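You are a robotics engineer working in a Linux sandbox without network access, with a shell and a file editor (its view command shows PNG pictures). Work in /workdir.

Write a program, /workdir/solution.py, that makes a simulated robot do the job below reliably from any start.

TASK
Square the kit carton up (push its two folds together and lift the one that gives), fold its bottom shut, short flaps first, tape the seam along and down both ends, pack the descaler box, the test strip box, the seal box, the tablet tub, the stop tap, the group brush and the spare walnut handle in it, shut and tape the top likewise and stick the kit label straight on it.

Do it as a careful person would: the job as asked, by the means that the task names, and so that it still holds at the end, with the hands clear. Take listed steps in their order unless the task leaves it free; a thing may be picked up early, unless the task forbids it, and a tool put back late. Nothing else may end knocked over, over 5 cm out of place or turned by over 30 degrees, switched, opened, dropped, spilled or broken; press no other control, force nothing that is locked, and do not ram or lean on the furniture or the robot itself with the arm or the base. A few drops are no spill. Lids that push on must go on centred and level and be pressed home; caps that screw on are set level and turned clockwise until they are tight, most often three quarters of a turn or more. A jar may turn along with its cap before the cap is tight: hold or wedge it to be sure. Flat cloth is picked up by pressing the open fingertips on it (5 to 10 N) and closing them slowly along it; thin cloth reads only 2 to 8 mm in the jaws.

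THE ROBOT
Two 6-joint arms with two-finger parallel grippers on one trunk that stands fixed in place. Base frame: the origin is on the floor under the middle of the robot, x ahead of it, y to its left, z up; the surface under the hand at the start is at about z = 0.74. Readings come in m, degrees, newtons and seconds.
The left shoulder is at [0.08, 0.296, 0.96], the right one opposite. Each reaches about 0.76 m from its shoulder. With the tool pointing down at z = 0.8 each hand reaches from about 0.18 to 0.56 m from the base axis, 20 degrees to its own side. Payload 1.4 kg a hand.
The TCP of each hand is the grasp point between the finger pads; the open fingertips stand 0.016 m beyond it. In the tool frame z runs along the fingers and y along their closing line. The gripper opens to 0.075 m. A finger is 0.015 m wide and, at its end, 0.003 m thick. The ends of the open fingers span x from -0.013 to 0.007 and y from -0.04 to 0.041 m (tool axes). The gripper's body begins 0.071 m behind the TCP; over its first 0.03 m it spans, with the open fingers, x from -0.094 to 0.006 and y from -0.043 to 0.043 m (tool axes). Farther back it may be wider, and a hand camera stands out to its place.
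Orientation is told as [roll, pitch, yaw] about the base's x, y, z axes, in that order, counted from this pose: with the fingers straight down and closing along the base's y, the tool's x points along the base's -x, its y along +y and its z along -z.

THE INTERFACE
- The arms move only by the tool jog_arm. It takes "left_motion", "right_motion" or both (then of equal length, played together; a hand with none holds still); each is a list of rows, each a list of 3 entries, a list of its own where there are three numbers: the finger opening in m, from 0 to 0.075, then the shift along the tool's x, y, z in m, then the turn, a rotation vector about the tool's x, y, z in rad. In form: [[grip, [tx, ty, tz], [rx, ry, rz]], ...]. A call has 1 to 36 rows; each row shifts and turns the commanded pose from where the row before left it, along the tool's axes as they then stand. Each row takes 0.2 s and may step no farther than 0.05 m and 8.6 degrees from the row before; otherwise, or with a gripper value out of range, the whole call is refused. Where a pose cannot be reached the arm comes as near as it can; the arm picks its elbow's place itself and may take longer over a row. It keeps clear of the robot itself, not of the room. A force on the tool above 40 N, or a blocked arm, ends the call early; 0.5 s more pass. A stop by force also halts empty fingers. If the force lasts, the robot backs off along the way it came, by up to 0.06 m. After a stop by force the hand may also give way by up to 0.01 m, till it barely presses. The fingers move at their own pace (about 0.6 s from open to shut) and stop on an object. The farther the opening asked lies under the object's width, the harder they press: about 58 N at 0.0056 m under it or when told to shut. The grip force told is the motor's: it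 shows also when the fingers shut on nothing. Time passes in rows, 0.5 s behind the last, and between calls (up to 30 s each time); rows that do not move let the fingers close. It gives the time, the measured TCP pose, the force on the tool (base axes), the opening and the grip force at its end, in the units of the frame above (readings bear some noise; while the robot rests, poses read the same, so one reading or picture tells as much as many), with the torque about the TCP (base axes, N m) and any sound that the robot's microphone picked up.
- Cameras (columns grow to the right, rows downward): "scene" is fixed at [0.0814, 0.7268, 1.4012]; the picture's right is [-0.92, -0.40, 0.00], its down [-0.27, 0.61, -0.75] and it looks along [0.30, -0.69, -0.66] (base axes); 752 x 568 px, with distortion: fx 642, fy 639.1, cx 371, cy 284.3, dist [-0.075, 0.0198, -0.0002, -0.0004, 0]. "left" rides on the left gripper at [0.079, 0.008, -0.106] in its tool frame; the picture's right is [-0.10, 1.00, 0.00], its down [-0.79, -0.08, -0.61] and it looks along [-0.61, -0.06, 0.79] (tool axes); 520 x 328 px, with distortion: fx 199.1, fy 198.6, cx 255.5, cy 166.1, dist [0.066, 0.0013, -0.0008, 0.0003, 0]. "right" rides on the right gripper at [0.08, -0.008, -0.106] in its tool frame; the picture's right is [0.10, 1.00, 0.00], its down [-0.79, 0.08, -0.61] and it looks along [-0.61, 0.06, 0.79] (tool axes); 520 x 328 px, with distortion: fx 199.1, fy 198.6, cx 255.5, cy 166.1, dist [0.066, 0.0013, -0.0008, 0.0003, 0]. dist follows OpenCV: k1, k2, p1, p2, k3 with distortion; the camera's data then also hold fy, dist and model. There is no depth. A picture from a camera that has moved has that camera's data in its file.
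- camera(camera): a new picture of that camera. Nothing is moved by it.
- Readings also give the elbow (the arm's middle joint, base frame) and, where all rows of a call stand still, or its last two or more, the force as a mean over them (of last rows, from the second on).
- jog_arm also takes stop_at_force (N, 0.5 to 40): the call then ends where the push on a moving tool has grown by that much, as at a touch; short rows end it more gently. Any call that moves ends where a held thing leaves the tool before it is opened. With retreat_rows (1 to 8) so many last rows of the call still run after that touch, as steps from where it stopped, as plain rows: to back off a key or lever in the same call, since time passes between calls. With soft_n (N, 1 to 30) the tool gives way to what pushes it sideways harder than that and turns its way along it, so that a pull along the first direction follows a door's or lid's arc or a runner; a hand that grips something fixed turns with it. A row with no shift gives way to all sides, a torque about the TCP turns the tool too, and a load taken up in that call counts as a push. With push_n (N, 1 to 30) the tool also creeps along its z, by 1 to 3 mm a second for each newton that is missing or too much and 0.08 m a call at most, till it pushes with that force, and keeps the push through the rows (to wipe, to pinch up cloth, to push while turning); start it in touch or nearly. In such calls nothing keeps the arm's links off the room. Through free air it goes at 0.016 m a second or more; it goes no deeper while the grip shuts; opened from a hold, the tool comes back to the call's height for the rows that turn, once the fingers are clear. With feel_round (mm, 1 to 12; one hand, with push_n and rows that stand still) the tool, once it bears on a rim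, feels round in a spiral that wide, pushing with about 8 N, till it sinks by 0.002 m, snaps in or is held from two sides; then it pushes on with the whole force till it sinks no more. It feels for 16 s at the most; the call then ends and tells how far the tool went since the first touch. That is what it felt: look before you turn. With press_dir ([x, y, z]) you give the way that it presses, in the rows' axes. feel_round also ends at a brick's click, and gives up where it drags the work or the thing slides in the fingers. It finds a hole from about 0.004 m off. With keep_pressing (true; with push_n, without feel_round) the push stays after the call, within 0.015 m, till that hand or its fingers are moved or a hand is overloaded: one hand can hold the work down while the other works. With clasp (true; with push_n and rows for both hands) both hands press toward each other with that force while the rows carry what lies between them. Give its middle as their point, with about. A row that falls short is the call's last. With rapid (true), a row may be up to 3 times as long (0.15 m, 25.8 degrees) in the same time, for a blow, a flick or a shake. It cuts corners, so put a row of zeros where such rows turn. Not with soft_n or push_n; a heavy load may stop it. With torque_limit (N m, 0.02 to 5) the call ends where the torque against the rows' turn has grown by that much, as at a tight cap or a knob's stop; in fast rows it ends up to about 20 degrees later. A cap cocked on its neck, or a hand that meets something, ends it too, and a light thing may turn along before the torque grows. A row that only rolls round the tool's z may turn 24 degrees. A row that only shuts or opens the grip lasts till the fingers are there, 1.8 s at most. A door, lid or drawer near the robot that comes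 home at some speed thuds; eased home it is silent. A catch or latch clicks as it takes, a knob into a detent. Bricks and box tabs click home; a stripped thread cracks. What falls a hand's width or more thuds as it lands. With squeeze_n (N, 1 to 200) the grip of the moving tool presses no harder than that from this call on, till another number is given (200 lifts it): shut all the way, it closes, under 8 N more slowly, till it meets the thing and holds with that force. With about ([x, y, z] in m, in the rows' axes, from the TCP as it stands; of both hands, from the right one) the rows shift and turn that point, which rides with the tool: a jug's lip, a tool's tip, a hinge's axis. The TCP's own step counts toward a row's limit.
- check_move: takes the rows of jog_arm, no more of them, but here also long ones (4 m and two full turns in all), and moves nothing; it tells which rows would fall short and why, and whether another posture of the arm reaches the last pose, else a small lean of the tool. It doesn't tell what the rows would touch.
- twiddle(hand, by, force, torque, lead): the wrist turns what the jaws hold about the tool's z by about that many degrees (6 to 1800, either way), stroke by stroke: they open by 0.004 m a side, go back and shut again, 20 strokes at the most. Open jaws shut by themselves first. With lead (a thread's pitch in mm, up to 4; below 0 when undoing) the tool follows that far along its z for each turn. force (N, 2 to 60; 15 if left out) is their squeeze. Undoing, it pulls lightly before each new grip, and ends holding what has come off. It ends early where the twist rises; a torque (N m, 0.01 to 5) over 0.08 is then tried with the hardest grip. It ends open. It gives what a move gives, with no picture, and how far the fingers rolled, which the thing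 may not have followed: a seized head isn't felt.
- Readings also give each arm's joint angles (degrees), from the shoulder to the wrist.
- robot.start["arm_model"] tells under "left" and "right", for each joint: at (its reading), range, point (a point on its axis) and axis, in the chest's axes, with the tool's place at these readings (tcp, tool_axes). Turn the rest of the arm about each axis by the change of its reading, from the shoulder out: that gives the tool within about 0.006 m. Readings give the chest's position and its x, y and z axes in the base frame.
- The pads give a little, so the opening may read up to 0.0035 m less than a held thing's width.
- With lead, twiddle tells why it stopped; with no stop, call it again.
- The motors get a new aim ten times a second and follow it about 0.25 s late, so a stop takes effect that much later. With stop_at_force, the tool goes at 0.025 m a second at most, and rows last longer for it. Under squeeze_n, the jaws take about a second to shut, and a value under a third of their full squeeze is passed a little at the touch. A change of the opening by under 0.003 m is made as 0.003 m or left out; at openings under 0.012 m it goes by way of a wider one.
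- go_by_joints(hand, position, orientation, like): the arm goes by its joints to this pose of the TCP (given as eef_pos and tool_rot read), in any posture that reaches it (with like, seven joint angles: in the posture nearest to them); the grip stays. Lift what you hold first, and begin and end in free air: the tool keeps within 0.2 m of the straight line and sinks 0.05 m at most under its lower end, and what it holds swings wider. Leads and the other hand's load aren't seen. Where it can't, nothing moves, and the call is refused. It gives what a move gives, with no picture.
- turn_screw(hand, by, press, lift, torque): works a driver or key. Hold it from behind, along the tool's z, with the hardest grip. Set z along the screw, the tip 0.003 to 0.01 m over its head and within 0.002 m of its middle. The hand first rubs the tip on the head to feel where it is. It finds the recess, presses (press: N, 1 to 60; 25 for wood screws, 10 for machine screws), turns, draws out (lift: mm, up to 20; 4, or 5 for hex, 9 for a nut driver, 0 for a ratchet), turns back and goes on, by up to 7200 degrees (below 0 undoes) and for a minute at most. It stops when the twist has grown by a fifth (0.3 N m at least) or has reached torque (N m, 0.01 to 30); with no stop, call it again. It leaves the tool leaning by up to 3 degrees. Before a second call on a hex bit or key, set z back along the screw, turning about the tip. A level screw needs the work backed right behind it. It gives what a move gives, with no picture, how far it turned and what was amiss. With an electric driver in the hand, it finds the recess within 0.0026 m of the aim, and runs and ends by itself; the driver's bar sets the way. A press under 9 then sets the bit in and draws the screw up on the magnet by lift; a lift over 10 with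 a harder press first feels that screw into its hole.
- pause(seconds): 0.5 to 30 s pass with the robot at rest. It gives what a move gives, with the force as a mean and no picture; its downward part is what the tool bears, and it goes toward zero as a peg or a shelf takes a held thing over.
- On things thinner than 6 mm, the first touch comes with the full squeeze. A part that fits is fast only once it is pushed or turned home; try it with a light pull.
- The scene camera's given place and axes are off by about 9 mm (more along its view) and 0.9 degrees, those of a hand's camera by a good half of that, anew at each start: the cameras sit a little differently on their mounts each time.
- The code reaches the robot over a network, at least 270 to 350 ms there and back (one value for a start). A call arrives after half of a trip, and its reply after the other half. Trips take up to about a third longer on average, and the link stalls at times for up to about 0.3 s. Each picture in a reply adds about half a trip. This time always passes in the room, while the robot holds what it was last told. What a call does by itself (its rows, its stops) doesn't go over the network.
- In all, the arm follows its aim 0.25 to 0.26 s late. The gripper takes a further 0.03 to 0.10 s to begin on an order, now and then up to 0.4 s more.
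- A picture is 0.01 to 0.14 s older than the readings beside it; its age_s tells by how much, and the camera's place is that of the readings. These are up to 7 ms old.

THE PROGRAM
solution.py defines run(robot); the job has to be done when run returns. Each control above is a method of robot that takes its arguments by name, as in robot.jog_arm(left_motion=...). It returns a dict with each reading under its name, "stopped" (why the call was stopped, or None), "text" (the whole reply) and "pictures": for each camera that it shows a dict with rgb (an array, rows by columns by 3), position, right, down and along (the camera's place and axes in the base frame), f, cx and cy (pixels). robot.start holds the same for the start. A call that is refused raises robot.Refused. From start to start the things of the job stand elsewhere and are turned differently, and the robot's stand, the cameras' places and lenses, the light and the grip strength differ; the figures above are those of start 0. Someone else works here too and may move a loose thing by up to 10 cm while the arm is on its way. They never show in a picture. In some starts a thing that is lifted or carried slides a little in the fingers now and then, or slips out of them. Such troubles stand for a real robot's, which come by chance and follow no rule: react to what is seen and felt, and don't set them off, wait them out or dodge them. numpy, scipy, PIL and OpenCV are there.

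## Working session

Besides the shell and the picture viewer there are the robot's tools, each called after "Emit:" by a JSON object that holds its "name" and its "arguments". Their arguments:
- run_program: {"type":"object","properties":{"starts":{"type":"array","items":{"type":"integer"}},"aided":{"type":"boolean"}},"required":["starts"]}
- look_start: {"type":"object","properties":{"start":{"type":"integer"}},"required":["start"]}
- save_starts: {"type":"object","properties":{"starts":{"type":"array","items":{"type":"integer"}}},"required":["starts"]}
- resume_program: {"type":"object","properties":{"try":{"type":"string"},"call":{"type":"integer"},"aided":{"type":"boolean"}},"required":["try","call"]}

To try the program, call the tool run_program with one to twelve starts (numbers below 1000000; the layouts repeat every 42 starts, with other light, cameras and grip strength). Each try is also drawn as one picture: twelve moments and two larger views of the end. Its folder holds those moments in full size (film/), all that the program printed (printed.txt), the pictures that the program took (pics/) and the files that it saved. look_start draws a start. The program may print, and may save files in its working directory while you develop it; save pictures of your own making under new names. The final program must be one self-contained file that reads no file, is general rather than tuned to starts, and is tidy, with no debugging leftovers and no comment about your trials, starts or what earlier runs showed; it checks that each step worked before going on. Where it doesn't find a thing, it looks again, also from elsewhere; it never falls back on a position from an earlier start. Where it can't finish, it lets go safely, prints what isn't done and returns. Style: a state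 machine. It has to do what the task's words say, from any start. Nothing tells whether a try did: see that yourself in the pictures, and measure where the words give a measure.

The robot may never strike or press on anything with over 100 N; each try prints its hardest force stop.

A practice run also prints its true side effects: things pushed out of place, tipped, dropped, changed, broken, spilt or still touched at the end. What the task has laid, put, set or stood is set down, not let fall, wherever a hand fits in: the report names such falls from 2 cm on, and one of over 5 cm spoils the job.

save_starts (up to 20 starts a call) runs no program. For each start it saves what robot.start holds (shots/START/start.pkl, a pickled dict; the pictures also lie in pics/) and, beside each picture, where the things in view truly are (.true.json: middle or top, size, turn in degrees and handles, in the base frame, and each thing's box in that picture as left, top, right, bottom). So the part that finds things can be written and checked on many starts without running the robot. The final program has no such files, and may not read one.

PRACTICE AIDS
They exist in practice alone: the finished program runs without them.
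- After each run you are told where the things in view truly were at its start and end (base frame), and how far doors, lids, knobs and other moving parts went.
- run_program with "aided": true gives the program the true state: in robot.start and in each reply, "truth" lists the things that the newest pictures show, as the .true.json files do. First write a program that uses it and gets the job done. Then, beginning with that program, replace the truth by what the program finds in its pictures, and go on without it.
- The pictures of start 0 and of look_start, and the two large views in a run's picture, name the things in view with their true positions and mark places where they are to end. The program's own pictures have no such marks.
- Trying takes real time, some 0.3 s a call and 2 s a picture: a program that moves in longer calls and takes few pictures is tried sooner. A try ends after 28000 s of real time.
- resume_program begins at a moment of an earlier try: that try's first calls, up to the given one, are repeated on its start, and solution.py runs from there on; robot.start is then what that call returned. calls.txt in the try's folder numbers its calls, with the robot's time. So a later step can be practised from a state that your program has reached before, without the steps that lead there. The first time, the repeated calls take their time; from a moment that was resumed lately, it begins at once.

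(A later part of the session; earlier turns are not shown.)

```bash
cd /workdir; cat src/core.py src/plan.py src/motion.py src/dev.py src/devtail.py
```

```text
import re

import numpy as np
import cv2
from scipy.optimize import least_squares
from scipy.spatial.transform import Rotation as Rot

# ---------------------------------------------------------------- geometry

X, Y, Z = np.eye(3)
DOWN = np.diag([-1.0, 1.0, -1.0])
HANDS = ("left", "right")
SIDE = {"left": 1.0, "right": -1.0}
OTHER = {"left": "right", "right": "left"}


def vec(*a):
    return np.array(a, float)


def unit(v):
    return np.asarray(v, float) / np.linalg.norm(v)


def turn(axis, degrees):
    return Rot.from_rotvec(unit(axis) * np.radians(degrees)).as_matrix()


def rpy(roll, pitch, yaw):
    return Rot.from_euler("xyz", [roll, pitch, yaw], degrees=True).as_matrix() @ DOWN


def rotvec(R):
    return Rot.from_matrix(R).as_rotvec()


def angle_between(Ra, Rb):
    return np.degrees(np.linalg.norm(rotvec(Ra.T @ Rb)))


def wrap(degrees, period=360.0):
    return (degrees + period / 2) % period - period / 2


def heading(degrees):
    return vec(np.cos(np.radians(degrees)), np.sin(np.radians(degrees)), 0)


def bearing(v):
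    return np.degrees(np.arctan2(v[1], v[0]))


def tool_axes(z, x):
    """Tool frame with the fingers along z and its x as near to the given x as can be."""
    z = unit(z)
    x = unit(x - np.dot(x, z) * z)
    return np.column_stack([x, np.cross(z, x), z])


# ---------------------------------------------------------------- arm kinematics

UPPER, FORE, FORE_BEND, LINK = 0.264, np.hypot(0.245, 0.06), np.arctan2(0.06, 0.245), 0.0743
WRIST_TO_TCP = vec(0.044, 0, 0.166)
LIMITS = np.array([[-148, 173], [-88, 118], [2, 175], [-88, 88], [2, 178], [-118, 118]], float)


def arm_base(hand):
    return vec(0.06, 0.3 * SIDE[hand], 0.96)


def chain(hand, q):
    """For rows of six joint angles: the TCP's places and axes, and the places of shoulder, elbow,
    knuckle, wrist and wrist motor."""
    s = SIDE[hand]
    a = np.radians(q).T[..., None]
    out = np.cos(a[0]) * X - s * np.sin(a[0]) * Y
    normal = s * np.sin(a[0]) * X + np.cos(a[0]) * Y
    way = lambda t: np.sin(t) * out + np.cos(t) * Z
    shoulder = arm_base(hand) + 0.02 * out
    elbow = shoulder + UPPER * way(a[1])
    knuckle = elbow + FORE * way(a[1] + a[2] - FORE_BEND)
    pitch = a[1] + a[2] + a[3]
    link, x0 = way(pitch), way(pitch + np.pi / 2)
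    wrist = knuckle + LINK * link
    swing = s * (a[4] - np.pi / 2)
    z = np.cos(swing) * link + np.sin(swing) * normal
    y0 = np.cos(swing) * normal - np.sin(swing) * link
    x = np.cos(a[5]) * x0 - s * np.sin(a[5]) * y0
    y = np.cos(a[5]) * y0 + s * np.sin(a[5]) * x0
    R = np.stack([x, y, z], -1)
    return wrist + R @ WRIST_TO_TCP, R, (shoulder, elbow, knuckle, wrist, wrist - 0.05 * x0)


def forward(hand, q):
    return chain(hand, q)[:2]


def inverse(hand, p, R):
    """Joint angles for a TCP pose, limits not heeded; None beyond the arm's length."""
    s = SIDE[hand]
    w = p - R @ WRIST_TO_TCP - arm_base(hand)
    out = heading(bearing(w))
    normal = vec(-out[1], out[0], 0)
    z = R[:, 2]
    swing = np.arcsin(np.clip(z @ normal, -1, 1))
    pitch = np.arctan2(z @ out, z[2]) % (2 * np.pi)
    r = w @ out - 0.02 - LINK * np.sin(pitch)
    h = w[2] - LINK * np.cos(pitch)
    c = (r * r + h * h - UPPER ** 2 - FORE ** 2) / (2 * UPPER * FORE)
    if abs(c) > 1:
        return None
    bend = np.arccos(c)
    lift = np.arctan2(r, h) - np.arctan2(FORE * np.sin(bend), UPPER + FORE * np.cos(bend))
    elbow = bend + FORE_BEND
    x0 = np.cos(pitch) * out - np.sin(pitch) * Z
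    roll = np.arctan2(-s * (R[:, 0] @ np.cross(z, x0)), R[:, 0] @ x0)
    return vec(-s * bearing(w), np.degrees(lift), np.degrees(elbow), wrap(np.degrees(pitch - lift - elbow)),
               90 + s * np.degrees(swing), np.degrees(roll))


def slack(hand, p, R):
    """Degrees left to the nearest joint limit or to the stretched arm; below 0 when out of reach."""
    q = inverse(hand, p, R)
    if q is None:
        return -50.0
    return min((q - LIMITS[:, 0]).min(), (LIMITS[:, 1] - q).min(), q[2] - 24)


def within_reach(hand, pose):
    """The pose itself, or the nearest one that the joints allow; the place counts more than the turn."""
    p, R = pose[:2]
    if slack(hand, p, R) > 1.5:
        return pose
    low, high = LIMITS[:, 0] + 1.5, LIMITS[:, 1] - 1.5
    low[2] = 25.5
    q, inward = inverse(hand, p, R), p
    while q is None:
        inward = inward + 0.02 * unit(arm_base(hand) - (inward - R @ WRIST_TO_TCP))
        q = inverse(hand, inward, R)

    def miss(q):
        p1, R1 = forward(hand, q)
        return np.r_[(p1 - p) * 10, rotvec(R1 @ R.T)]
    q = least_squares(miss, np.clip(q, low + 0.01, high - 0.01), bounds=(low, high), xtol=1e-5).x
    return forward(hand, q) + tuple(pose[2:])


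def jacobian(hand, q, point=None):
    """Motion of a point that rides with the tool (the TCP by default), and turn, per radian of each joint."""
    p, R = forward(hand, q)
    point = p if point is None else point
    local = R.T @ (point - p)
    columns = []
    for step in np.eye(6) * 0.05:
        p1, R1 = forward(hand, q + step)
        columns.append(np.r_[p1 + R1 @ local - point, rotvec(R1 @ R.T)] / np.radians(0.05))
    return np.array(columns).T


STIFFNESS = vec(80, 80, 80, 10, 10, 10)


def loaded(hand, pose, *loads):
    """The pose to ask for, so that the soft joints come to rest at the given pose while the hand
    exerts these (point, force) loads."""
    q = inverse(hand, *pose)
    if q is None:
        return pose
    torque = sum(jacobian(hand, q, point)[:3].T @ force for point, force in loads)
    return forward(hand, q + np.degrees(torque / STIFFNESS))
# ---------------------------------------------------------------- ways through free air

TABLE = 0.74
FINGER_BALLS = np.array([[-0.003, 0.002, 0.009, 0.008], [-0.008, 0.005, -0.008, 0.013],
                         [-0.018, 0.007, -0.03, 0.02], [-0.02, 0.004, -0.055, 0.024], [-0.055, 0.004, -0.058, 0.024]])
HAND_BALLS = np.array([[-0.044 + x, y, -0.087, 0.03] for x in (-0.027, 0.027) for y in (-0.02, 0.02)]
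                      + [[-0.044, 0, -0.125, 0.038], [0.085, 0, -0.112, 0.024], [0.045, 0, -0.122, 0.014],
                         [0.012, 0, -0.132, 0.016]])
NO_BALLS = np.zeros((0, 4))


def hand_balls(gap, held=NO_BALLS):
    """The hand and what it holds as balls (x, y, z, radius) in the tool's axes."""
    finger = FINGER_BALLS + [0, gap / 2, 0, 0]
    return np.vstack([finger, finger * [1, -1, 1, 1], HAND_BALLS, held])


def arm_balls(hand, q, tool):
    """Middles (one set for each row of joint angles) and radii of the balls that cover an arm."""
    p, R, (shoulder, elbow, knuckle, wrist, motor) = chain(hand, np.atleast_2d(q))
    links = [shoulder + k * (elbow - shoulder) for k in (0.3, 0.53, 0.77, 1)] \
        + [elbow + k * (knuckle - elbow) for k in (0.25, 0.5, 0.75, 1)] + [wrist, motor]
    middles = np.concatenate([np.stack(links, 1), p[:, None] + tool[:, :3] @ R.transpose(0, 2, 1)], 1)
    return middles, np.r_[0.045, 0.045, 0.045, 0.055, 0.055, 0.05, 0.045, 0.045, 0.042, 0.042, tool[:, 3]]


def block(middle, yaw, size, top):
    """An upright obstacle that stands on the table."""
    return vec(middle[0], middle[1], TABLE), turn(Z, yaw), vec(size[0] / 2, size[1] / 2, top - TABLE)


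ROBOT_BLOCKS = [(vec(0.0, 0, 0.7), np.eye(3), vec(0.16, 0.45, 0.19))]


def clearance(middles, radii, blocks, balls=None):
    """For each set of balls, the least distance to the table, the blocks and the other arm's balls."""
    least = middles[..., 2] - TABLE
    for middle, axes, half in blocks:
        d = np.abs((middles - middle) @ axes) - half
        least = np.minimum(least, np.linalg.norm(np.maximum(d, 0), axis=-1) + np.minimum(d.max(-1), 0))
    if balls is not None:
        others, sizes = balls
        squares = (middles ** 2).sum(-1)[..., None] + (others ** 2).sum(-1) - 2 * middles @ others.T
        least = np.minimum(least, (np.sqrt(np.maximum(squares, 0)) - sizes).min(-1))
    return (least - radii).min(-1)


JOINT_LEVERS = vec(0.4, 0.4, 0.35, 0.25, 0.2, 0.12)


def joint_distance(qa, qb):
    return np.linalg.norm(np.radians(qb - qa) * JOINT_LEVERS, axis=-1)


def find_way(qa, qb, room, margin=0.025):
    """Corners of a way in joint space on which room(q) keeps the margin (less near ends that do not have it)."""
    ends = room(np.array([qa, qb]))

    def shortfall(corners):
        q = np.vstack([np.linspace(a, b, int(joint_distance(a, b) / 0.015) + 2) for a, b in zip(corners, corners[1:])])
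        asked = np.minimum(margin, np.minimum(ends[0] - 0.003 + 0.1 * joint_distance(q, qa),
                                              ends[1] - 0.003 + 0.1 * joint_distance(q, qb)))
        return np.maximum(asked - room(q), 0).sum()

    def cost(corners):
        return 200 * shortfall(corners) + sum(joint_distance(a, b) for a, b in zip(corners, corners[1:]))

    if shortfall([qa, qb]) == 0:
        return [qa, qb]
    chance = np.random.default_rng(0)
    low, high = LIMITS[:, 0] + 4, LIMITS[:, 1] - 4
    low[2] = 28
    best = None
    for count, spread in ((1, 20), (2, 20), (2, 35), (3, 30), (3, 45), (4, 45)):
        straight = np.linspace(qa, qb, count + 2)[1:-1]
        tries = [np.clip(straight + chance.normal(0, spread, 6) + chance.normal(0, spread / 2, (count, 6)), low, high)
                 for _ in range(60)]
        least, via = min(((cost([qa, *via, qb]), via) for via in tries), key=lambda pair: pair[0])
        for size in np.geomspace(15, 3, 160):
            other = np.clip(via + chance.normal(0, size, via.shape) * (chance.random(via.shape) < 0.4), low, high)
            price = cost([qa, *other, qb])
            if price < least:
                least, via = price, other
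        if best is None or least < best[0]:
            best = least, [qa, *via, qb]
        if shortfall(best[1]) < 0.003:
            break
    return best[1] if shortfall(best[1]) < 0.04 else None




# ---------------------------------------------------------------- moving the arms

class Trouble(Exception):
    """A step did not work."""


def line(start, end, step=0.03, turn_step=7.0, count=None):
    """Poses from start (left out) to end on a straight line."""
    (pa, Ra), (pb, Rb) = start, end
    rv = rotvec(Ra.T @ Rb)
    n = count or int(np.ceil(max(np.linalg.norm(pb - pa) / step, np.degrees(np.linalg.norm(rv)) / turn_step, 1)))
    return [(pa + (pb - pa) * k / n, Ra @ Rot.from_rotvec(rv * k / n).as_matrix()) for k in range(1, n + 1)]


def resample(start, poses, step, turn_step):
    out = []
    for pose in poses:
        out += line(out[-1] if out else start, pose, step, turn_step)
    return out


class Rig:
    """The two arms, moved along paths of poses in the frame of their readings."""

    def __init__(self, robot):
        self.robot = robot
        self.last = robot.start
        self.aim = {h: self.pose(h) for h in HANDS}
        self.grip = {h: min(0.075, float(self.last[h + "_finger_gap"])) for h in HANDS}
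        self.bias = {h: np.zeros(6) for h in HANDS}
        self.held = {h: NO_BALLS for h in HANDS}
        self.blocks = {}

    def pose(self, hand):
        return vec(*self.last[hand + "_eef_pos"]), rpy(*self.last[hand + "_tool_rot"])

    def joints(self, hand):
        return np.delete(vec(*self.last[hand + "_joint angles"]), 2)

    def force(self, hand):
        return vec(*self.last.get(hand + "_mean force", self.last[hand + "_contact_force"]))

    def gap(self, hand):
        return self.last[hand + "_finger_gap"]

    def rows(self, hand, poses):
        p, R = self.aim[hand]
        rows = []
        for pose in poses:
            if len(pose) > 2:
                self.grip[hand] = pose[2]
            rows.append([float(self.grip[hand]), (R.T @ (pose[0] - p)).tolist(), rotvec(R.T @ pose[1]).tolist()])
            p, R = pose[:2]
        self.aim[hand] = (p, R)
        return rows

    def steps(self, paths):
        """The paths made equally long, kept within reach and cut into steps that a row can take."""
        n = max(len(path) for path in paths.values())
        out = {h: [] for h in paths}
        at = dict(self.aim)
        for k in range(n):
            to = {h: within_reach(h, path[k] if k < len(path) else path[-1][:2]) for h, path in paths.items()}
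            count = max(len(line(at[h][:2], to[h][:2], 0.049, 8.5)) for h in paths)
            for h in paths:
                out[h] += [pose + tuple(to[h][2:]) for pose in line(at[h][:2], to[h][:2], count=count)]
            at.update(to)
        return out

    def play(self, paths, carrying=False, **options):
        """Runs the paths of one or both hands; returns why that was stopped, or None.
        Unless something is carried, a thing that leaves the fingers does not end the move."""
        paths = self.steps(paths)
        while paths[next(iter(paths))]:
            motion = {h + "_motion": self.rows(h, path[:36]) for h, path in paths.items()}
            self.last = self.robot.jog_arm(**motion, **options)
            stopped, done = self.last["stopped"], 36
            for h in paths:
                if stopped or f"{h} hand out of reach" in self.last["text"]:
                    self.aim[h] = self.pose(h)
            if stopped:
                if carrying or "left the tool" not in stopped:
                    return stopped
                done = int(re.search(r"row (\d+)", stopped).group(1))
            paths = {h: path[done:] for h, path in paths.items()}
            if paths[next(iter(paths))]:
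                paths = self.steps(paths)
        return None

    def track(self, paths, chunk=1, most=15.0, gain=0.7, **options):
        """Follows the paths in short calls. After each, the joints are asked for more where they have
        fallen behind, up to a force of about `most`."""
        for k in range(0, max(len(path) for path in paths.values()), chunk):
            wanted = {h: [within_reach(h, pose) for pose in path[k:k + chunk] or path[-1:]] for h, path in paths.items()}
            stopped = self.play({h: [forward(h, inverse(h, *pose[:2]) + self.bias[h]) + tuple(pose[2:]) for pose in part]
                                 for h, part in wanted.items()}, **options)
            if stopped:
                return stopped
            for h, part in wanted.items():
                q = inverse(h, *part[-1][:2])
                bias = self.bias[h] + gain * (q - inverse(h, *self.pose(h)))
                levers = np.linalg.norm(jacobian(h, q)[:3], axis=0) + 0.03
                self.bias[h] = bias / max(1.0, (np.abs(np.radians(bias)) * STIFFNESS / levers).max() / most)
        return None

    def move(self, hand, *poses, step=0.03, turn_step=7.0, **options):
        return self.play({hand: resample(self.aim[hand], poses, step, turn_step)}, **options)

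    def balls(self, hand, q):
        return arm_balls(hand, q, hand_balls(max(self.grip[hand], self.gap(hand)), self.held[hand]))

    def room(self, hand, q, blocks=None):
        """The free room round an arm at these joint angles."""
        other = OTHER[hand]
        middles, radii = self.balls(other, inverse(other, *self.pose(other)))
        blocks = list(self.blocks.values()) if blocks is None else blocks
        return clearance(*self.balls(hand, q), ROBOT_BLOCKS + blocks, (middles[0], radii))

    def way(self, hand, pose):
        """Poses on a way through free air."""
        qa, qb = (inverse(hand, *within_reach(hand, end)[:2]) for end in (self.aim[hand], pose))
        corners = find_way(qa, qb, lambda q: self.room(hand, q))
        if corners is None:
            raise Trouble(f"no free way for the {hand} arm")
        path = []
        for a, b in zip(corners, corners[1:]):
            for n in range(1, 200):
                leg = list(zip(*forward(hand, np.linspace(a, b, n + 1))))
                if all(np.linalg.norm(p[0] - q[0]) < 0.04 and angle_between(p[1], q[1]) < 8.3 for p, q in zip(leg, leg[1:])):
                    break
            path += leg[1:] + leg[-1:]
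        return path[:-1]

    def swing(self, **poses):
        """Takes the hands to these poses through free air, one after the other."""
        for hand, pose in poses.items():
            stopped = self.play({hand: self.way(hand, pose)})
            if stopped:
                return stopped
        return None

    def set_grip(self, hand, gap, **options):
        return self.play({hand: [self.aim[hand] + (gap,)]}, **options)

    def picture(self, camera):
        self.last = {**self.last, **self.robot.camera(camera=camera)}
        return self.last["pictures"][camera]


import builtins, sys, pickle
_log = open("log.txt", "w", buffering=1)
def print(*a, **k):
    builtins.print(*a, **k, file=_log)
def euler(R):
    return Rot.from_matrix(R @ DOWN).as_euler("xyz", degrees=True)
def show(rig, tag="", hands=HANDS):
    s=f"{rig.last['time_s']:.1f} {tag}"
    for h in hands:
        p,R=rig.pose(h);a,A=rig.aim[h]
        s+=f" | {h[0]} {p.round(3)} off{((p-a)*1000).round(0).astype(int)} {angle_between(R,A):.0f}d F{rig.force(h).round(0).astype(int)} g{rig.gap(h)*1000:.0f}"
    print(s,rig.last['stopped'] or "",*[f"{k}={v}" for k,v in rig.last.items() if 'sound' in k or 'heard' in k])
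def truth(rig):
    return {t['name']:t for t in rig.last.get('truth',[])}
def parts(rig):
    T=truth(rig);s="   "
    if 'kit carton' in T: t=T['kit carton'];s+=f"C{t['centre']} y{t['yaw']:.0f} t{t['tilt']:.0f} "
    w=[T[n]['now'] if 'back' not in n else 180-T[n]['now'] for n in T if n.endswith(' wall')]
    if w: s+=f"th={w[0]:.1f} "
    for n in sorted(T):
        if 'flap' in n and abs(T[n]['now'])>=1: s+="".join(w[0] for w in n.split()[2:4])+f"={T[n]['now']:.0f} "
    print(s)
np.set_printoptions(suppress=True,linewidth=200,precision=4)
def lookat(hand,target,dist,az,el,roll=0):
    """tool pose whose camera looks at target (upper part of picture), from azimuth az (direction of view) and elevation el"""
    v=np.cos(np.radians(el))*heading(az)-np.sin(np.radians(el))*Z
    R=turn(v,roll)@tool_axes(v,-Z if el<80 else -heading(az))@turn(Y,12)
    cam=target-dist*v
    return cam-R@vec(0.08,0,-0.106),R
_play=Rig.play
_rec=open("rec.pkl","wb")
def _rplay(self,paths,**o):
    for h,P in paths.items():
        k=[slack(h,*p[:2]) for p in P];i=int(np.argmin(k))
        if k[i]<-3: print('!! reach',h,i,len(P),round(k[i],1),P[i][0].round(3),inverse(h,*P[i][:2]))
    r=_play(self,paths,**o)
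    if 'out of reach' in self.last['text']: print('!!',[l for l in self.last['text'].split('\n') if 'out of reach' in l])
    pickle.dump(dict(aim=dict(self.aim),opt=o,**{k:v for k,v in self.last.items() if k not in('pictures','text')}),_rec);_rec.flush()
    return r
Rig.play=_rplay
import os
def start_no():
    return int(os.path.basename(os.getcwd()).split('start')[-1])
def theta(rig):
    T=truth(rig);w=[T[n]['now'] if 'back' not in n else 180-T[n]['now'] for n in T if n.endswith(' wall')]
    return w[0] if w else None
def front(rig):
    T=truth(rig)
    if 'kit carton' in T: t=T['kit carton'];return vec(*t['centre']),t['yaw']
    t=T['kit carton inside'];return vec(*t['top'])+0.045*heading(t['yaw']+90)-0.086*Z,t['yaw']

_run=run
def run(robot):
    import traceback
    try: _run(robot)
    except Exception: print(traceback.format_exc()[-900:])
```

```bash
cd /workdir; for f in st1 st2 st3 st4 e27 st5 e32 e39; do echo "#### $f"; cat exp/$f.py; done
```

```text
#### st1
TABLE=0.74
def frame(rig):
    c,yw=front(rig);c[2]=TABLE;u=heading(yw);return c,u,np.cross(Z,u)
def tip_pose(tip,z,x):
    z=unit(z);return tip-0.016*z,tool_axes(z,x)
def both(rig,A,B,n=None,**o):
    n=n or max(len(line(rig.aim['left'],A)),len(line(rig.aim['right'],B)))
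    return rig.play({'left':line(rig.aim['left'],A,count=n),'right':line(rig.aim['right'],B,count=n)},**o)
def square(rig,side=-1):
    c,u,w=frame(rig)
    o=side*w
    if side<0: pin=lambda tip:tip_pose(tip,-Z-np.tan(np.radians(25))*o+np.tan(np.radians(15))*u,-u)
    else: pin=lambda tip:tip_pose(tip,-Z-np.tan(np.radians(6))*o+np.tan(np.radians(30))*u,-w)
    G=0.075
    def fork(tip,p):
        a=np.radians(p);z=-np.cos(a)*u-np.sin(a)*Z;up=-np.sin(a)*u+np.cos(a)*Z
        return tip_pose(tip+G/2*up,z,-w)
    rig.grip={'left':0.0,'right':G}
    E=c-0.03*u+0.137*o;R0=c+0.305*u+0.04*o;P0=E+0.012*o
    rig.swing(left=pin(P0+0.05*Z),right=fork(R0+0.06*Z,68))
    both(rig,loaded('left',pin(P0),(P0,-2*Z)),fork(R0-0.002*Z,68),8);show(rig,'table');z0=rig.pose('left')[0][2]
    rig.move('left',pin(P0+0.025*Z))
    dz=z0-pin(P0)[0][2];cmd=P0+(dz+0.006)*Z
    for k in range(4):
        rig.move('left',pin(cmd-k*0.007*o),step=0.004);h=rig.pose('left')[0][2]-z0;show(rig,f'h {h:.4f}',['left'])
        cmd[2]+=0.7*(0.007-h)
    P1=cmd-0.021*o;P1[2]=0.744+dz
    rig.move('left',loaded('left',pin(P1),(P1,-7*Z)),step=0.004);show(rig,f"pinned {rig.pose('left')[0][2]-z0:.4f}",['left'])
    rig.picture('scene');parts(rig)
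    c,u,w=frame(rig);o=side*w
    e=lambda th:np.cos(np.radians(th))*u+np.sin(np.radians(th))*Z
    p=68
    def B(th,H,V,Wc=0,d=None,at=0.04):
        if d is None: d=np.interp(th,[10,60],[0.007,0.018])
        tip=c+0.12*u+0.004*Z+at*o+0.17*e(th)+0.004*e(th-90)-d*e(max(th,p))
        return loaded('right',fork(tip,p),(tip,-H*u+V*Z+Wc*H*o))
    B1=lambda th,k=1:B(th,k*np.interp(th,[2,25,60],[3.5,4,3.8]),k*np.interp(th,[2,25,60],[1,0.6,-0.3]),0.45)
    rig.move('right',B1(2),step=0.008);show(rig,'touch',['right'])
    t=2
    for top in (30,62):
        rig.move('right',*[B1(th) for th in np.linspace(t,top,11)[1:]]);show(rig,f'top {top}');parts(rig);t=top
    rig.robot.pause(seconds=10)
    rig.move('right',*[B1(th,np.interp(th,[15,60],[0.1,0.8])) for th in np.arange(60,5,-5)]);parts(rig)
    q,R=rig.aim['right'];rig.move('right',(q+0.03*u,R));parts(rig)
    stop=lambda tip:tip_pose(tip,-np.cos(np.radians(33))*Z+np.sin(np.radians(33))*u,-w)
    q,R=rig.pose('left')
    rig.move('left',(q+0.003*Z,R),(q+0.04*Z+0.005*o,R),step=0.015);parts(rig)
    rig.picture('scene');c,u,w=frame(rig);S=c-0.12*u+0.001*Z;t=theta(rig)
    rig.move('left',(q+0.04*Z+0.005*o-0.14*u,R),stop(S-0.025*u+0.05*Z),stop(S-0.025*u));show(rig,'by fold');parts(rig)
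    A=lambda H:loaded('left',stop(S),(S,-2*Z+H*u))
    dd=lambda th:np.interp(th,[10,60,90,135],[0.016,0.022,0.024,0.034])
    q,R=B(t,0,0,0,dd(t),0);rig.move('right',(q+0.025*u,R))
    both(rig,A(2),B(t,2,0,0,dd(t),0),6);show(rig,'stop');parts(rig)
    Hs=lambda th:np.interp(th,[15,45,60,90,110,135],[8,6.5,5.5,3.5,2,1])
    Vs=lambda th:np.interp(th,[15,45,60,90,100,120,135],[0,-1.5,-2,-4,-6,-5,-4])
    both(rig,A(8),B(t,8,0,0,dd(t),0),6);show(rig,'H8');parts(rig)
    for top in (25,40,60,80,100):
        T=np.linspace(t,top,8)[1:]
        rig.play({'left':[A(Hs(th)) for th in T],'right':[B(th,Hs(th),Vs(th),0,dd(th),0) for th in T]});show(rig,f'top {top}');parts(rig);t=top
    rig.picture('scene')
    rig.move('left',stop(S-0.04*u+0.04*Z),stop(S-0.14*u+0.14*Z));parts(rig)
    for top in (118,136):
        rig.move('right',*[B(th,Hs(th),Vs(th),0,dd(th),0) for th in np.arange(t,top+.1,3.)]);show(rig,f'top {top}');parts(rig);t=top
    rig.picture('scene')
    rig.robot.pause(seconds=10)
    rig.move('right',*[B(th,0,np.interp(th,[95,130],[3,-2]),0,dd(th),0) for th in np.arange(135,84,-5)]);parts(rig)
    q,R=rig.aim['right'];rig.move('right',(q+0.05*u+0.05*Z,R));parts(rig)
    rig.picture('scene')
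def clasp_pose(h,c,u,phi,gap,force=0,gam=73,cam=1):
    s=SIDE[h];g=np.radians(gam);w=np.cross(Z,u)
    d=turn(-u,phi)@w
    tip=c-s*(0.122+gap)*u
    P=tip_pose(tip,np.cos(g)*d+s*np.sin(g)*u,cam*s*u)
    return loaded(h,P,(tip,force*s*u+(0.5*Z if force else 0*Z)))
def quarter(rig,c,u,down,fore,spread,to=vec(0.36,0,0)):
    """c: middle of the walls; down, fore: how far the carton reaches below and ahead of it"""
    rig.grip={h:spread for h in HANDS}
    p0=37
    rig.swing(**{h:(clasp_pose(h,c+0.08*Z,u,p0+15,0.06)) for h in HANDS})
    both(rig,*[clasp_pose(h,c,u,p0,0.03) for h in HANDS])
    both(rig,*[clasp_pose(h,c,u,p0,0,4) for h in HANDS],n=8);show(rig,'clasp');parts(rig);rig.picture('scene')
    path={h:[] for h in HANDS};y0=bearing(u)
    steps=[(0,0.01),(0,0.025)]+[(a,0.03) for a in np.arange(5,90.1,5)]+[(90,0.02),(90,0.01),(90,0.003),(90,-0.003)]
    for a,lift in steps:
        k=a/90;m=c+k*(to-c);m[2]=TABLE+down*np.cos(np.radians(a))+fore*np.sin(np.radians(a))+lift
        uu=heading(y0+k*(-90-y0))
        for h in HANDS: path[h].append(clasp_pose(h,m,uu,p0+a,0,4))
    rig.play({h:path[h][:11] for h in HANDS});show(rig,'half');parts(rig);rig.picture('scene')
    rig.play({h:path[h][11:] for h in HANDS});show(rig,'down');parts(rig)
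    m[2]+=0.003
    both(rig,*[clasp_pose(h,m,uu,p0+90,0.04) for h in HANDS],n=6);parts(rig);rig.picture('scene')
    both(rig,*[clasp_pose(h,m+0.1*Z,uu,p0+45,0.06) for h in HANDS])
def wallz(rig):
    T=truth(rig);return [T[n]['centre'][2] for n in('kit carton left wall','kit carton right wall') if n in T]
#### st2
def tilt(rig):
    T=truth(rig);return T['kit carton']['tilt'] if 'kit carton' in T else None
def quarter(rig,c,u,down,fore,back,up=0.0,to=vec(0.36,0,0),p0=37,dp=90,F=4,gam=74):
    """c: middle of the walls; down, fore: how far the carton reaches below and ahead of it; hold `back` behind it"""
    rig.grip={h:0.0 for h in HANDS};w=np.cross(Z,u)
    cp=lambda h,*a:clasp_pose(h,*a,gam=gam)
    c=c-back*w+up*Z;fore+=back;down+=up
    rig.swing(**{h:(cp(h,c+0.1*Z,u,p0+15,0.05)) for h in HANDS})
    both(rig,*[cp(h,c,u,p0,0.025) for h in HANDS])
    both(rig,*[cp(h,c,u,p0,0,F) for h in HANDS],n=8);show(rig,'clasp');parts(rig);rig.picture('scene')
    y0=bearing(u)
    steps=[(0,0.005)]+[(a,0.012) for a in np.arange(5,90.1,5)]+[(90,0.012),(90,0.006),(90,0.0),(90,-0.005)]
    path={h:[] for h in HANDS}
    for a,lift in steps:
        k=a/90;m=c+k*(to-c);m[2]=TABLE+down*np.cos(np.radians(a))+fore*np.sin(np.radians(a))+lift
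        uu=heading(y0+k*(-90-y0))
        for h in HANDS: path[h].append(cp(h,m,uu,p0+k*dp,0,F))
    for i,j in ((0,4),(4,7),(7,10),(10,13),(13,16),(16,19),(19,99)):
        rig.play({h:path[h][i:j] for h in HANDS});show(rig,f'a {steps[:j][-1]}');parts(rig)
        if j==10: rig.picture('scene')
    m[2]+=0.003
    both(rig,*[cp(h,m,uu,p0+dp,0.04) for h in HANDS],n=6);parts(rig);rig.picture('scene')
    both(rig,*[cp(h,m+0.05*Z,uu,p0+dp/2,0.08) for h in HANDS])
#### st3
def box(rig):
    """middle of the walls, long axis (to the right), from truth"""
    T=truth(rig)
    if 'kit carton left wall' in T and 'kit carton right wall' in T:
        a,b=T['kit carton left wall']['centre'],T['kit carton right wall']['centre']
        u=unit(vec(*b)-vec(*a));u=u if u[1]<0 else -u
        return (vec(*a)+vec(*b))/2,u,np.cross(Z,u)
    t=T['kit carton'];u=heading(t['yaw']);u=u if u[1]<0 else -u;w=np.cross(Z,u)
    return vec(*t['centre'])+0.087*w,u,w
def dump(rig):
    for t in truth(rig).values():
        if 'carton' in t['name'] or 'tape' in t['name']: print({k:v for k,v in t.items() if k not in('box','shut_open','moves','handles')})
def find_gun(rig):
    rig.swing(right=lookat('right',vec(0.42,-0.45,0.76),0.3,-20,65));rig.picture('right')
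    g=truth(rig)['blue tape gun'];return g,turn(Z,g['yaw']),vec(*g['handles'][0])
def long_pose(h,top,u,phi,F=0,r=0.07,dz=0,out=0):
    w=np.cross(Z,u);s=SIDE[h];i=-s*w;a=np.radians(phi)
    along=np.interp(phi,[30,50,75],[0,0.02,0.06])
    tip=top-(0.087+out)*i+r*(np.cos(a)*Z+np.sin(a)*i)+0.002*(np.sin(a)*Z-np.cos(a)*i)+dz*Z-s*along*u
    if h=='left': p,R=tip_pose(tip,-Z+0.8*u,-w);p=p-0.006*R[:,0]
    else: p,R=tip_pose(tip,-Z-0.8*u+0.8*w,-w);p=p+np.interp(phi,[0,60],[0.008,0])*R[:,0]
    return loaded(h,(p,R),(tip,F*(np.cos(a)*i-np.sin(a)*Z)))
#### st4
def flap_axes(i,d,lam,kap):
    """fingers down, closing along i; leaning to point along i by lam and along d by kap"""
    return turn(np.cross(i,Z),lam)@turn(np.cross(d,Z),kap)@tool_axes(-Z,-d)
def away(h,p,d): return d if d@(p-arm_base(h))>0 else -d
def pinch_square(rig,goal,az,kap=20):
    c,u,w=box(rig);th=theta(rig)
    def G(h,c,u,shear,dz=0,out=0):
        uu=turn(Z,shear)@u;s=SIDE[h]
        return c+(0.047+0.086-0.02+dz)*Z-s*(0.122+out)*u,flap_axes(s*uu,np.cross(Z,uu),0,kap)
    rig.grip={h:0.045 for h in HANDS};sh=th-90
    rig.swing(**{h:G(h,c,u,sh,0.055,0.1) for h in HANDS})
    both(rig,*[G(h,c,u,sh,0.055) for h in HANDS])
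    both(rig,*[G(h,c,u,sh) for h in HANDS]);show(rig,'down');parts(rig)
    rig.play({h:[G(h,c,u,sh)+(0.0,)] for h in HANDS},squeeze_n=30);show(rig,'pinch');parts(rig)
    a0=bearing(u);goal=vec(goal[0],goal[1],c[2])
    rig.play({h:[G(h,c+k*(goal-c),heading(a0+k*(az-180-a0)),sh*(1-k)) for k in np.linspace(0,1,10)] for h in HANDS});show(rig,'sq');parts(rig)
    c=goal;u=heading(az-180);sh=0
    for k in range(2):
        sh+=90-theta(rig);both(rig,*[G(h,c,u,sh) for h in HANDS],n=2);show(rig,f'sq {sh}');parts(rig)
    rig.play({h:[G(h,c,u,sh)+(0.045,)] for h in HANDS});parts(rig)
def pad_pose(h,top,i,half,d,phi,F,G,lam,kap,r=0.06,dz=0,out=0,along=0):
    a=np.radians(phi)
    tip=top-(half+out)*i+r*(np.cos(a)*Z+np.sin(a)*i)+0.002*(np.sin(a)*Z-np.cos(a)*i)+dz*Z+along*d
    R=flap_axes(i,d,lam,kap);y=R[:,1]*np.sign(R[:,1]@i)
    return loaded(h,(tip+G/2*y-0.016*R[:,2],R),(tip,F*(np.cos(a)*i-np.sin(a)*Z)))
def fold_short(rig,kap=20):
    c,u,w=box(rig);top=c+0.047*Z;G=0.045
    P=lambda h,phi,F=0,**k:pad_pose(h,top,SIDE[h]*u,0.122,w,phi,F,G,np.interp(phi,[0,60,90],[15,22,25]),kap,**k)
    both(rig,*[P(h,0,out=0.012) for h in HANDS]);show(rig,'ready');parts(rig)
    t=0;Ff=lambda a:np.interp(a,[0,15],[1,5.5])
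    for goal,k,hold in ((15,1,0),(45,1,0),(90,1,0),(135,1,3),(70,0,0)):
        A=np.linspace(t,goal,int(abs(goal-t)/6)+2)[1:];t=goal
        rig.play({h:[P(h,a,F=k*Ff(a)) for a in A] for h in HANDS});show(rig,f'phi {goal}');parts(rig)
        if hold: rig.picture('scene');rig.robot.pause(seconds=hold)
    both(rig,*[P(h,70,dz=0.09,out=0.05) for h in HANDS]);parts(rig)
def long_pose(h,top,u,phi,F=0,dz=0,out=0):
    w=np.cross(Z,u);s=SIDE[h];i=-s*w;a=np.radians(phi)
    along=np.interp(phi,[40,60,85],[0,0.015,0.04]);r=np.interp(phi,[30,90],[0.062,0.055])
    tip=top-(0.087+out)*i+r*(np.cos(a)*Z+np.sin(a)*i)+0.002*(np.sin(a)*Z-np.cos(a)*i)+dz*Z-s*along*u
    z=-Z+0.5*i+0.7*u if h=='left' else -Z+1.0*i-0.3*u
    P=tip_pose(tip,z,-X)
    return loaded(h,P,(tip,F*(np.cos(a)*i-np.sin(a)*Z)))
def fold_long(rig,hold=1):
    c,u,w=box(rig);top=c+0.051*Z
    P=lambda h,*a,**k:long_pose(h,top,u,*a,**k)
    rig.grip={h:0.0 for h in HANDS}
    rig.swing(**{h:P(h,0,dz=0.06,out=0.035) for h in HANDS})
    both(rig,*[P(h,0,out=0.03) for h in HANDS]);show(rig,'ready');parts(rig)
    t=0;Ff=lambda a:np.interp(a,[0,15],[1,7.5])
    for goal,k,hold in ((0,1,0),(15,1,0),(30,1,0),(50,1,0),(70,1,0),(90,1,hold),(35,0,0)):
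        A=np.linspace(t,goal,int(abs(goal-t)/6)+2)[1:];t=goal
        rig.play({h:[P(h,a,F=k*Ff(a)) for a in A] for h in HANDS});show(rig,f'phi {goal}');parts(rig)
        if hold: rig.picture('scene');rig.robot.pause(seconds=hold)
    both(rig,*[P(h,35,dz=0.04,out=0.05) for h in HANDS]);parts(rig)
#### e27
def fold_short(rig,kap=12,top_goal=150):
    c,u,w=box(rig);top=c+0.047*Z;G=0.045;rig.grip={h:G for h in HANDS}
    P=lambda h,phi,F=0,**k:pad_pose(h,top,SIDE[h]*u,0.120,w,phi,F,G,np.interp(phi,[0,60,90,120,150],[15,22,22,15,5]),kap,along=np.interp(phi,[0,45],[0,-0.028]),**k)
    both(rig,*[P(h,0,out=0.012) for h in HANDS]);show(rig,'ready');parts(rig)
    t=0;Ff=lambda a:np.interp(a,[0,15,90,150],[1,5.5,5.5,8.5])
    for goal,k,hold in ((15,1,0),(45,1,0),(90,1,0),(120,1,0),(135,1,0),(top_goal,1,4),(75,0,0)):
        A=np.linspace(t,goal,int(abs(goal-t)/6)+2)[1:];t=goal
        rig.play({h:[P(h,a,F=k*Ff(a)) for a in A] for h in HANDS});show(rig,f'phi {goal}');parts(rig)
        if hold: rig.picture('scene');rig.last=rig.robot.pause(seconds=hold);parts(rig)
    both(rig,*[P(h,70,dz=0.06,out=0.04) for h in HANDS]);parts(rig)
def run(robot):
    rig=Rig(robot);rig.picture('scene')
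    fold_short(rig);rig.picture('scene')
    fold_long(rig,4);rig.picture('scene')
#### st5
def pinch_fold(h,top,i,half,d,phi,V=0,kap=25,dz=0,depth=0.03,more=0):
    a=np.radians(phi)
    R=flap_axes(i,d,-phi-more,kap)
    tip=top-half*i+(0.086-depth)*(np.cos(a)*Z+np.sin(a)*i)+dz*Z
    return loaded(h,(tip-0.016*R[:,2],R),(tip,-V*Z))
def press_pose(h,top,i,half,d,phi,V=0,kap=25,dz=0,r=0.064,G=0.075,along=0):
    a=np.radians(phi);R=flap_axes(i,d,0,kap)
    tip=top-half*i+r*(np.cos(a)*Z+np.sin(a)*i)+0.002*(np.sin(a)*Z-np.cos(a)*i)+dz*Z+along*d
    return loaded(h,(tip+G/2*i-0.016*R[:,2],R),(tip,-V*Z))
def fold_long(rig):
    for s in (1,-1):
        rig.picture('scene');c,u,w=box(rig);top=c+0.051*Z;i=s*w
        P=lambda *a,**k:pinch_fold('left',top,i,0.087,u,*a,**k)
        rig.grip['left']=0.045
        rig.swing(left=P(0,0,dz=0.06));rig.move('left',P(0,0),step=0.015)
        rig.set_grip('left',0,squeeze_n=200);rig.move('left',P(0,5))
        rig.play({'left':[P(a,5,more=min(a,5)) for a in np.arange(5,51,5)]});show(rig,'pinched',['left']);parts(rig)
        robot=rig.robot;robot.pause(seconds=2)
        rig.play({'left':[P(a,2) for a in (45,40,35,30,25)]})
        rig.set_grip('left',0.04);rig.move('left',P(25,0,depth=-0.03));rig.picture('scene');parts(rig)
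        c,u,w=box(rig);top=c+0.051*Z;i=s*w
        Q=lambda *a,**k:press_pose('left',top,i,0.087,u,*a,**k)
        rig.grip['left']=0.075
        rig.move('left',Q(25,dz=0.05),Q(22,dz=0.005),step=0.02);parts(rig)
        for A in ((30,35,40),(45,50,55,60),(68,76,84,90)):
            rig.play({'left':[Q(a,np.interp(a,[25,60,90],[0,3,5 if s>0 else 11])) for a in A]});show(rig,f'press {A[-1]}',['left']);parts(rig)
        rig.picture('scene');robot.pause(seconds=2)
        rig.move('left',Q(70,dz=0.01),Q(70,dz=0.09));parts(rig)
#### e32
def long_pose(h,top,u,phi,dz=0,out=0,F=0):
    w=np.cross(Z,u);s=SIDE[h];i=-s*w;a=np.radians(phi)
    along=np.interp(phi,[35,55,85],[0.0,0.025,0.05]);r=np.interp(phi,[30,90],[0.068,0.06])
    tip=top-(0.087+out)*i+r*(np.cos(a)*Z+np.sin(a)*i)+0.002*(np.sin(a)*Z-np.cos(a)*i)+dz*Z-s*along*u
    z=-Z+0.5*i+0.6*u if h=='left' else -Z+0.7*i-0.4*u
    return loaded(h,tip_pose(tip,z,-X),(tip,F*(np.cos(a)*i-np.sin(a)*Z)))
def finish_long(rig,hold=2):
    c,u,w=box(rig);top=c+0.051*Z
    P=lambda h,*a,**k:long_pose(h,top,u,*a,**k)
    rig.grip={h:0.0 for h in HANDS}
    rig.swing(**{h:P(h,20,dz=0.05,out=0.025) for h in HANDS})
    both(rig,*[P(h,20,out=0.015) for h in HANDS]);show(rig,'ready');parts(rig)
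    t=20
    for goal in (30,45,60,75,92):
        A=np.linspace(t,goal,int(abs(goal-t)/5)+1)[1:];t=goal
        rig.play({h:[P(h,a,F=np.interp(a,[25,50,90],[0,4,6])) for a in A] for h in HANDS});show(rig,f'phi {goal}');parts(rig)
    rig.picture('scene');rig.robot.pause(seconds=hold)
    rig.play({h:[P(h,a) for a in (80,70,60,50)] for h in HANDS})
    both(rig,*[P(h,50,dz=0.05,out=0.06) for h in HANDS]);parts(rig)
def run(robot):
    rig=Rig(robot);rig.picture('scene')
    rig.swing(right=(vec(0.3,-0.25,1.03),turn(Y,-20)@DOWN))
    finish_long(rig);rig.picture('scene')
#### e39
def drag(rig,goal,az):
    rig.picture('scene');c,u,w=box(rig);top=c+0.051*Z
    rig.blocks['carton']=block(c,bearing(u),(0.25,0.18),top[2]+0.05)
    P=lambda top,u,*a,**k:pinch_fold('left',top,-np.cross(Z,u),0.087,u,*a,**k)
    rig.grip['left']=0.03
    rig.swing(left=P(top,u,45,depth=-0.02))
    rig.track({'left':[P(top,u,47,depth=d) for d in (-0.02,-0.01,0.01,0.025)]})
    rig.set_grip('left',0,squeeze_n=200);show(rig,'pinch');parts(rig)
    goal=vec(*goal,top[2]);a0=bearing(u)
    rig.track({'left':[P(top+k*(goal-top),heading(a0+k*(az-180-a0)),47,depth=0.025) for k in list(np.linspace(0,1,10))+[1,1]]},chunk=2);show(rig,'moved');parts(rig)
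    rig.set_grip('left',0.03);rig.move('left',P(goal,heading(az-180),47,depth=-0.015));rig.picture('scene');parts(rig)
    rig.blocks['carton']=block(goal,az,(0.25,0.18),top[2]+0.05)
def run(robot):
    rig=Rig(robot);rig.picture('scene');c,u,w=box(rig);rig.blocks['carton']=block(c,bearing(u),(0.25,0.18),0.98)
    B=regrasp(rig,65,5);rig.held['right']=gun_balls(B)
    rig.swing(right=gun_pose(B,vec(0.48,-0.33,0.9),90,heading(120)));rig.picture('right')
    drag(rig,(0.42,-0.01),149)
    rig.swing(left=(vec(0.35,0.25,1.0),DOWN));rig.picture('scene');print(true_roller(rig,B))
```

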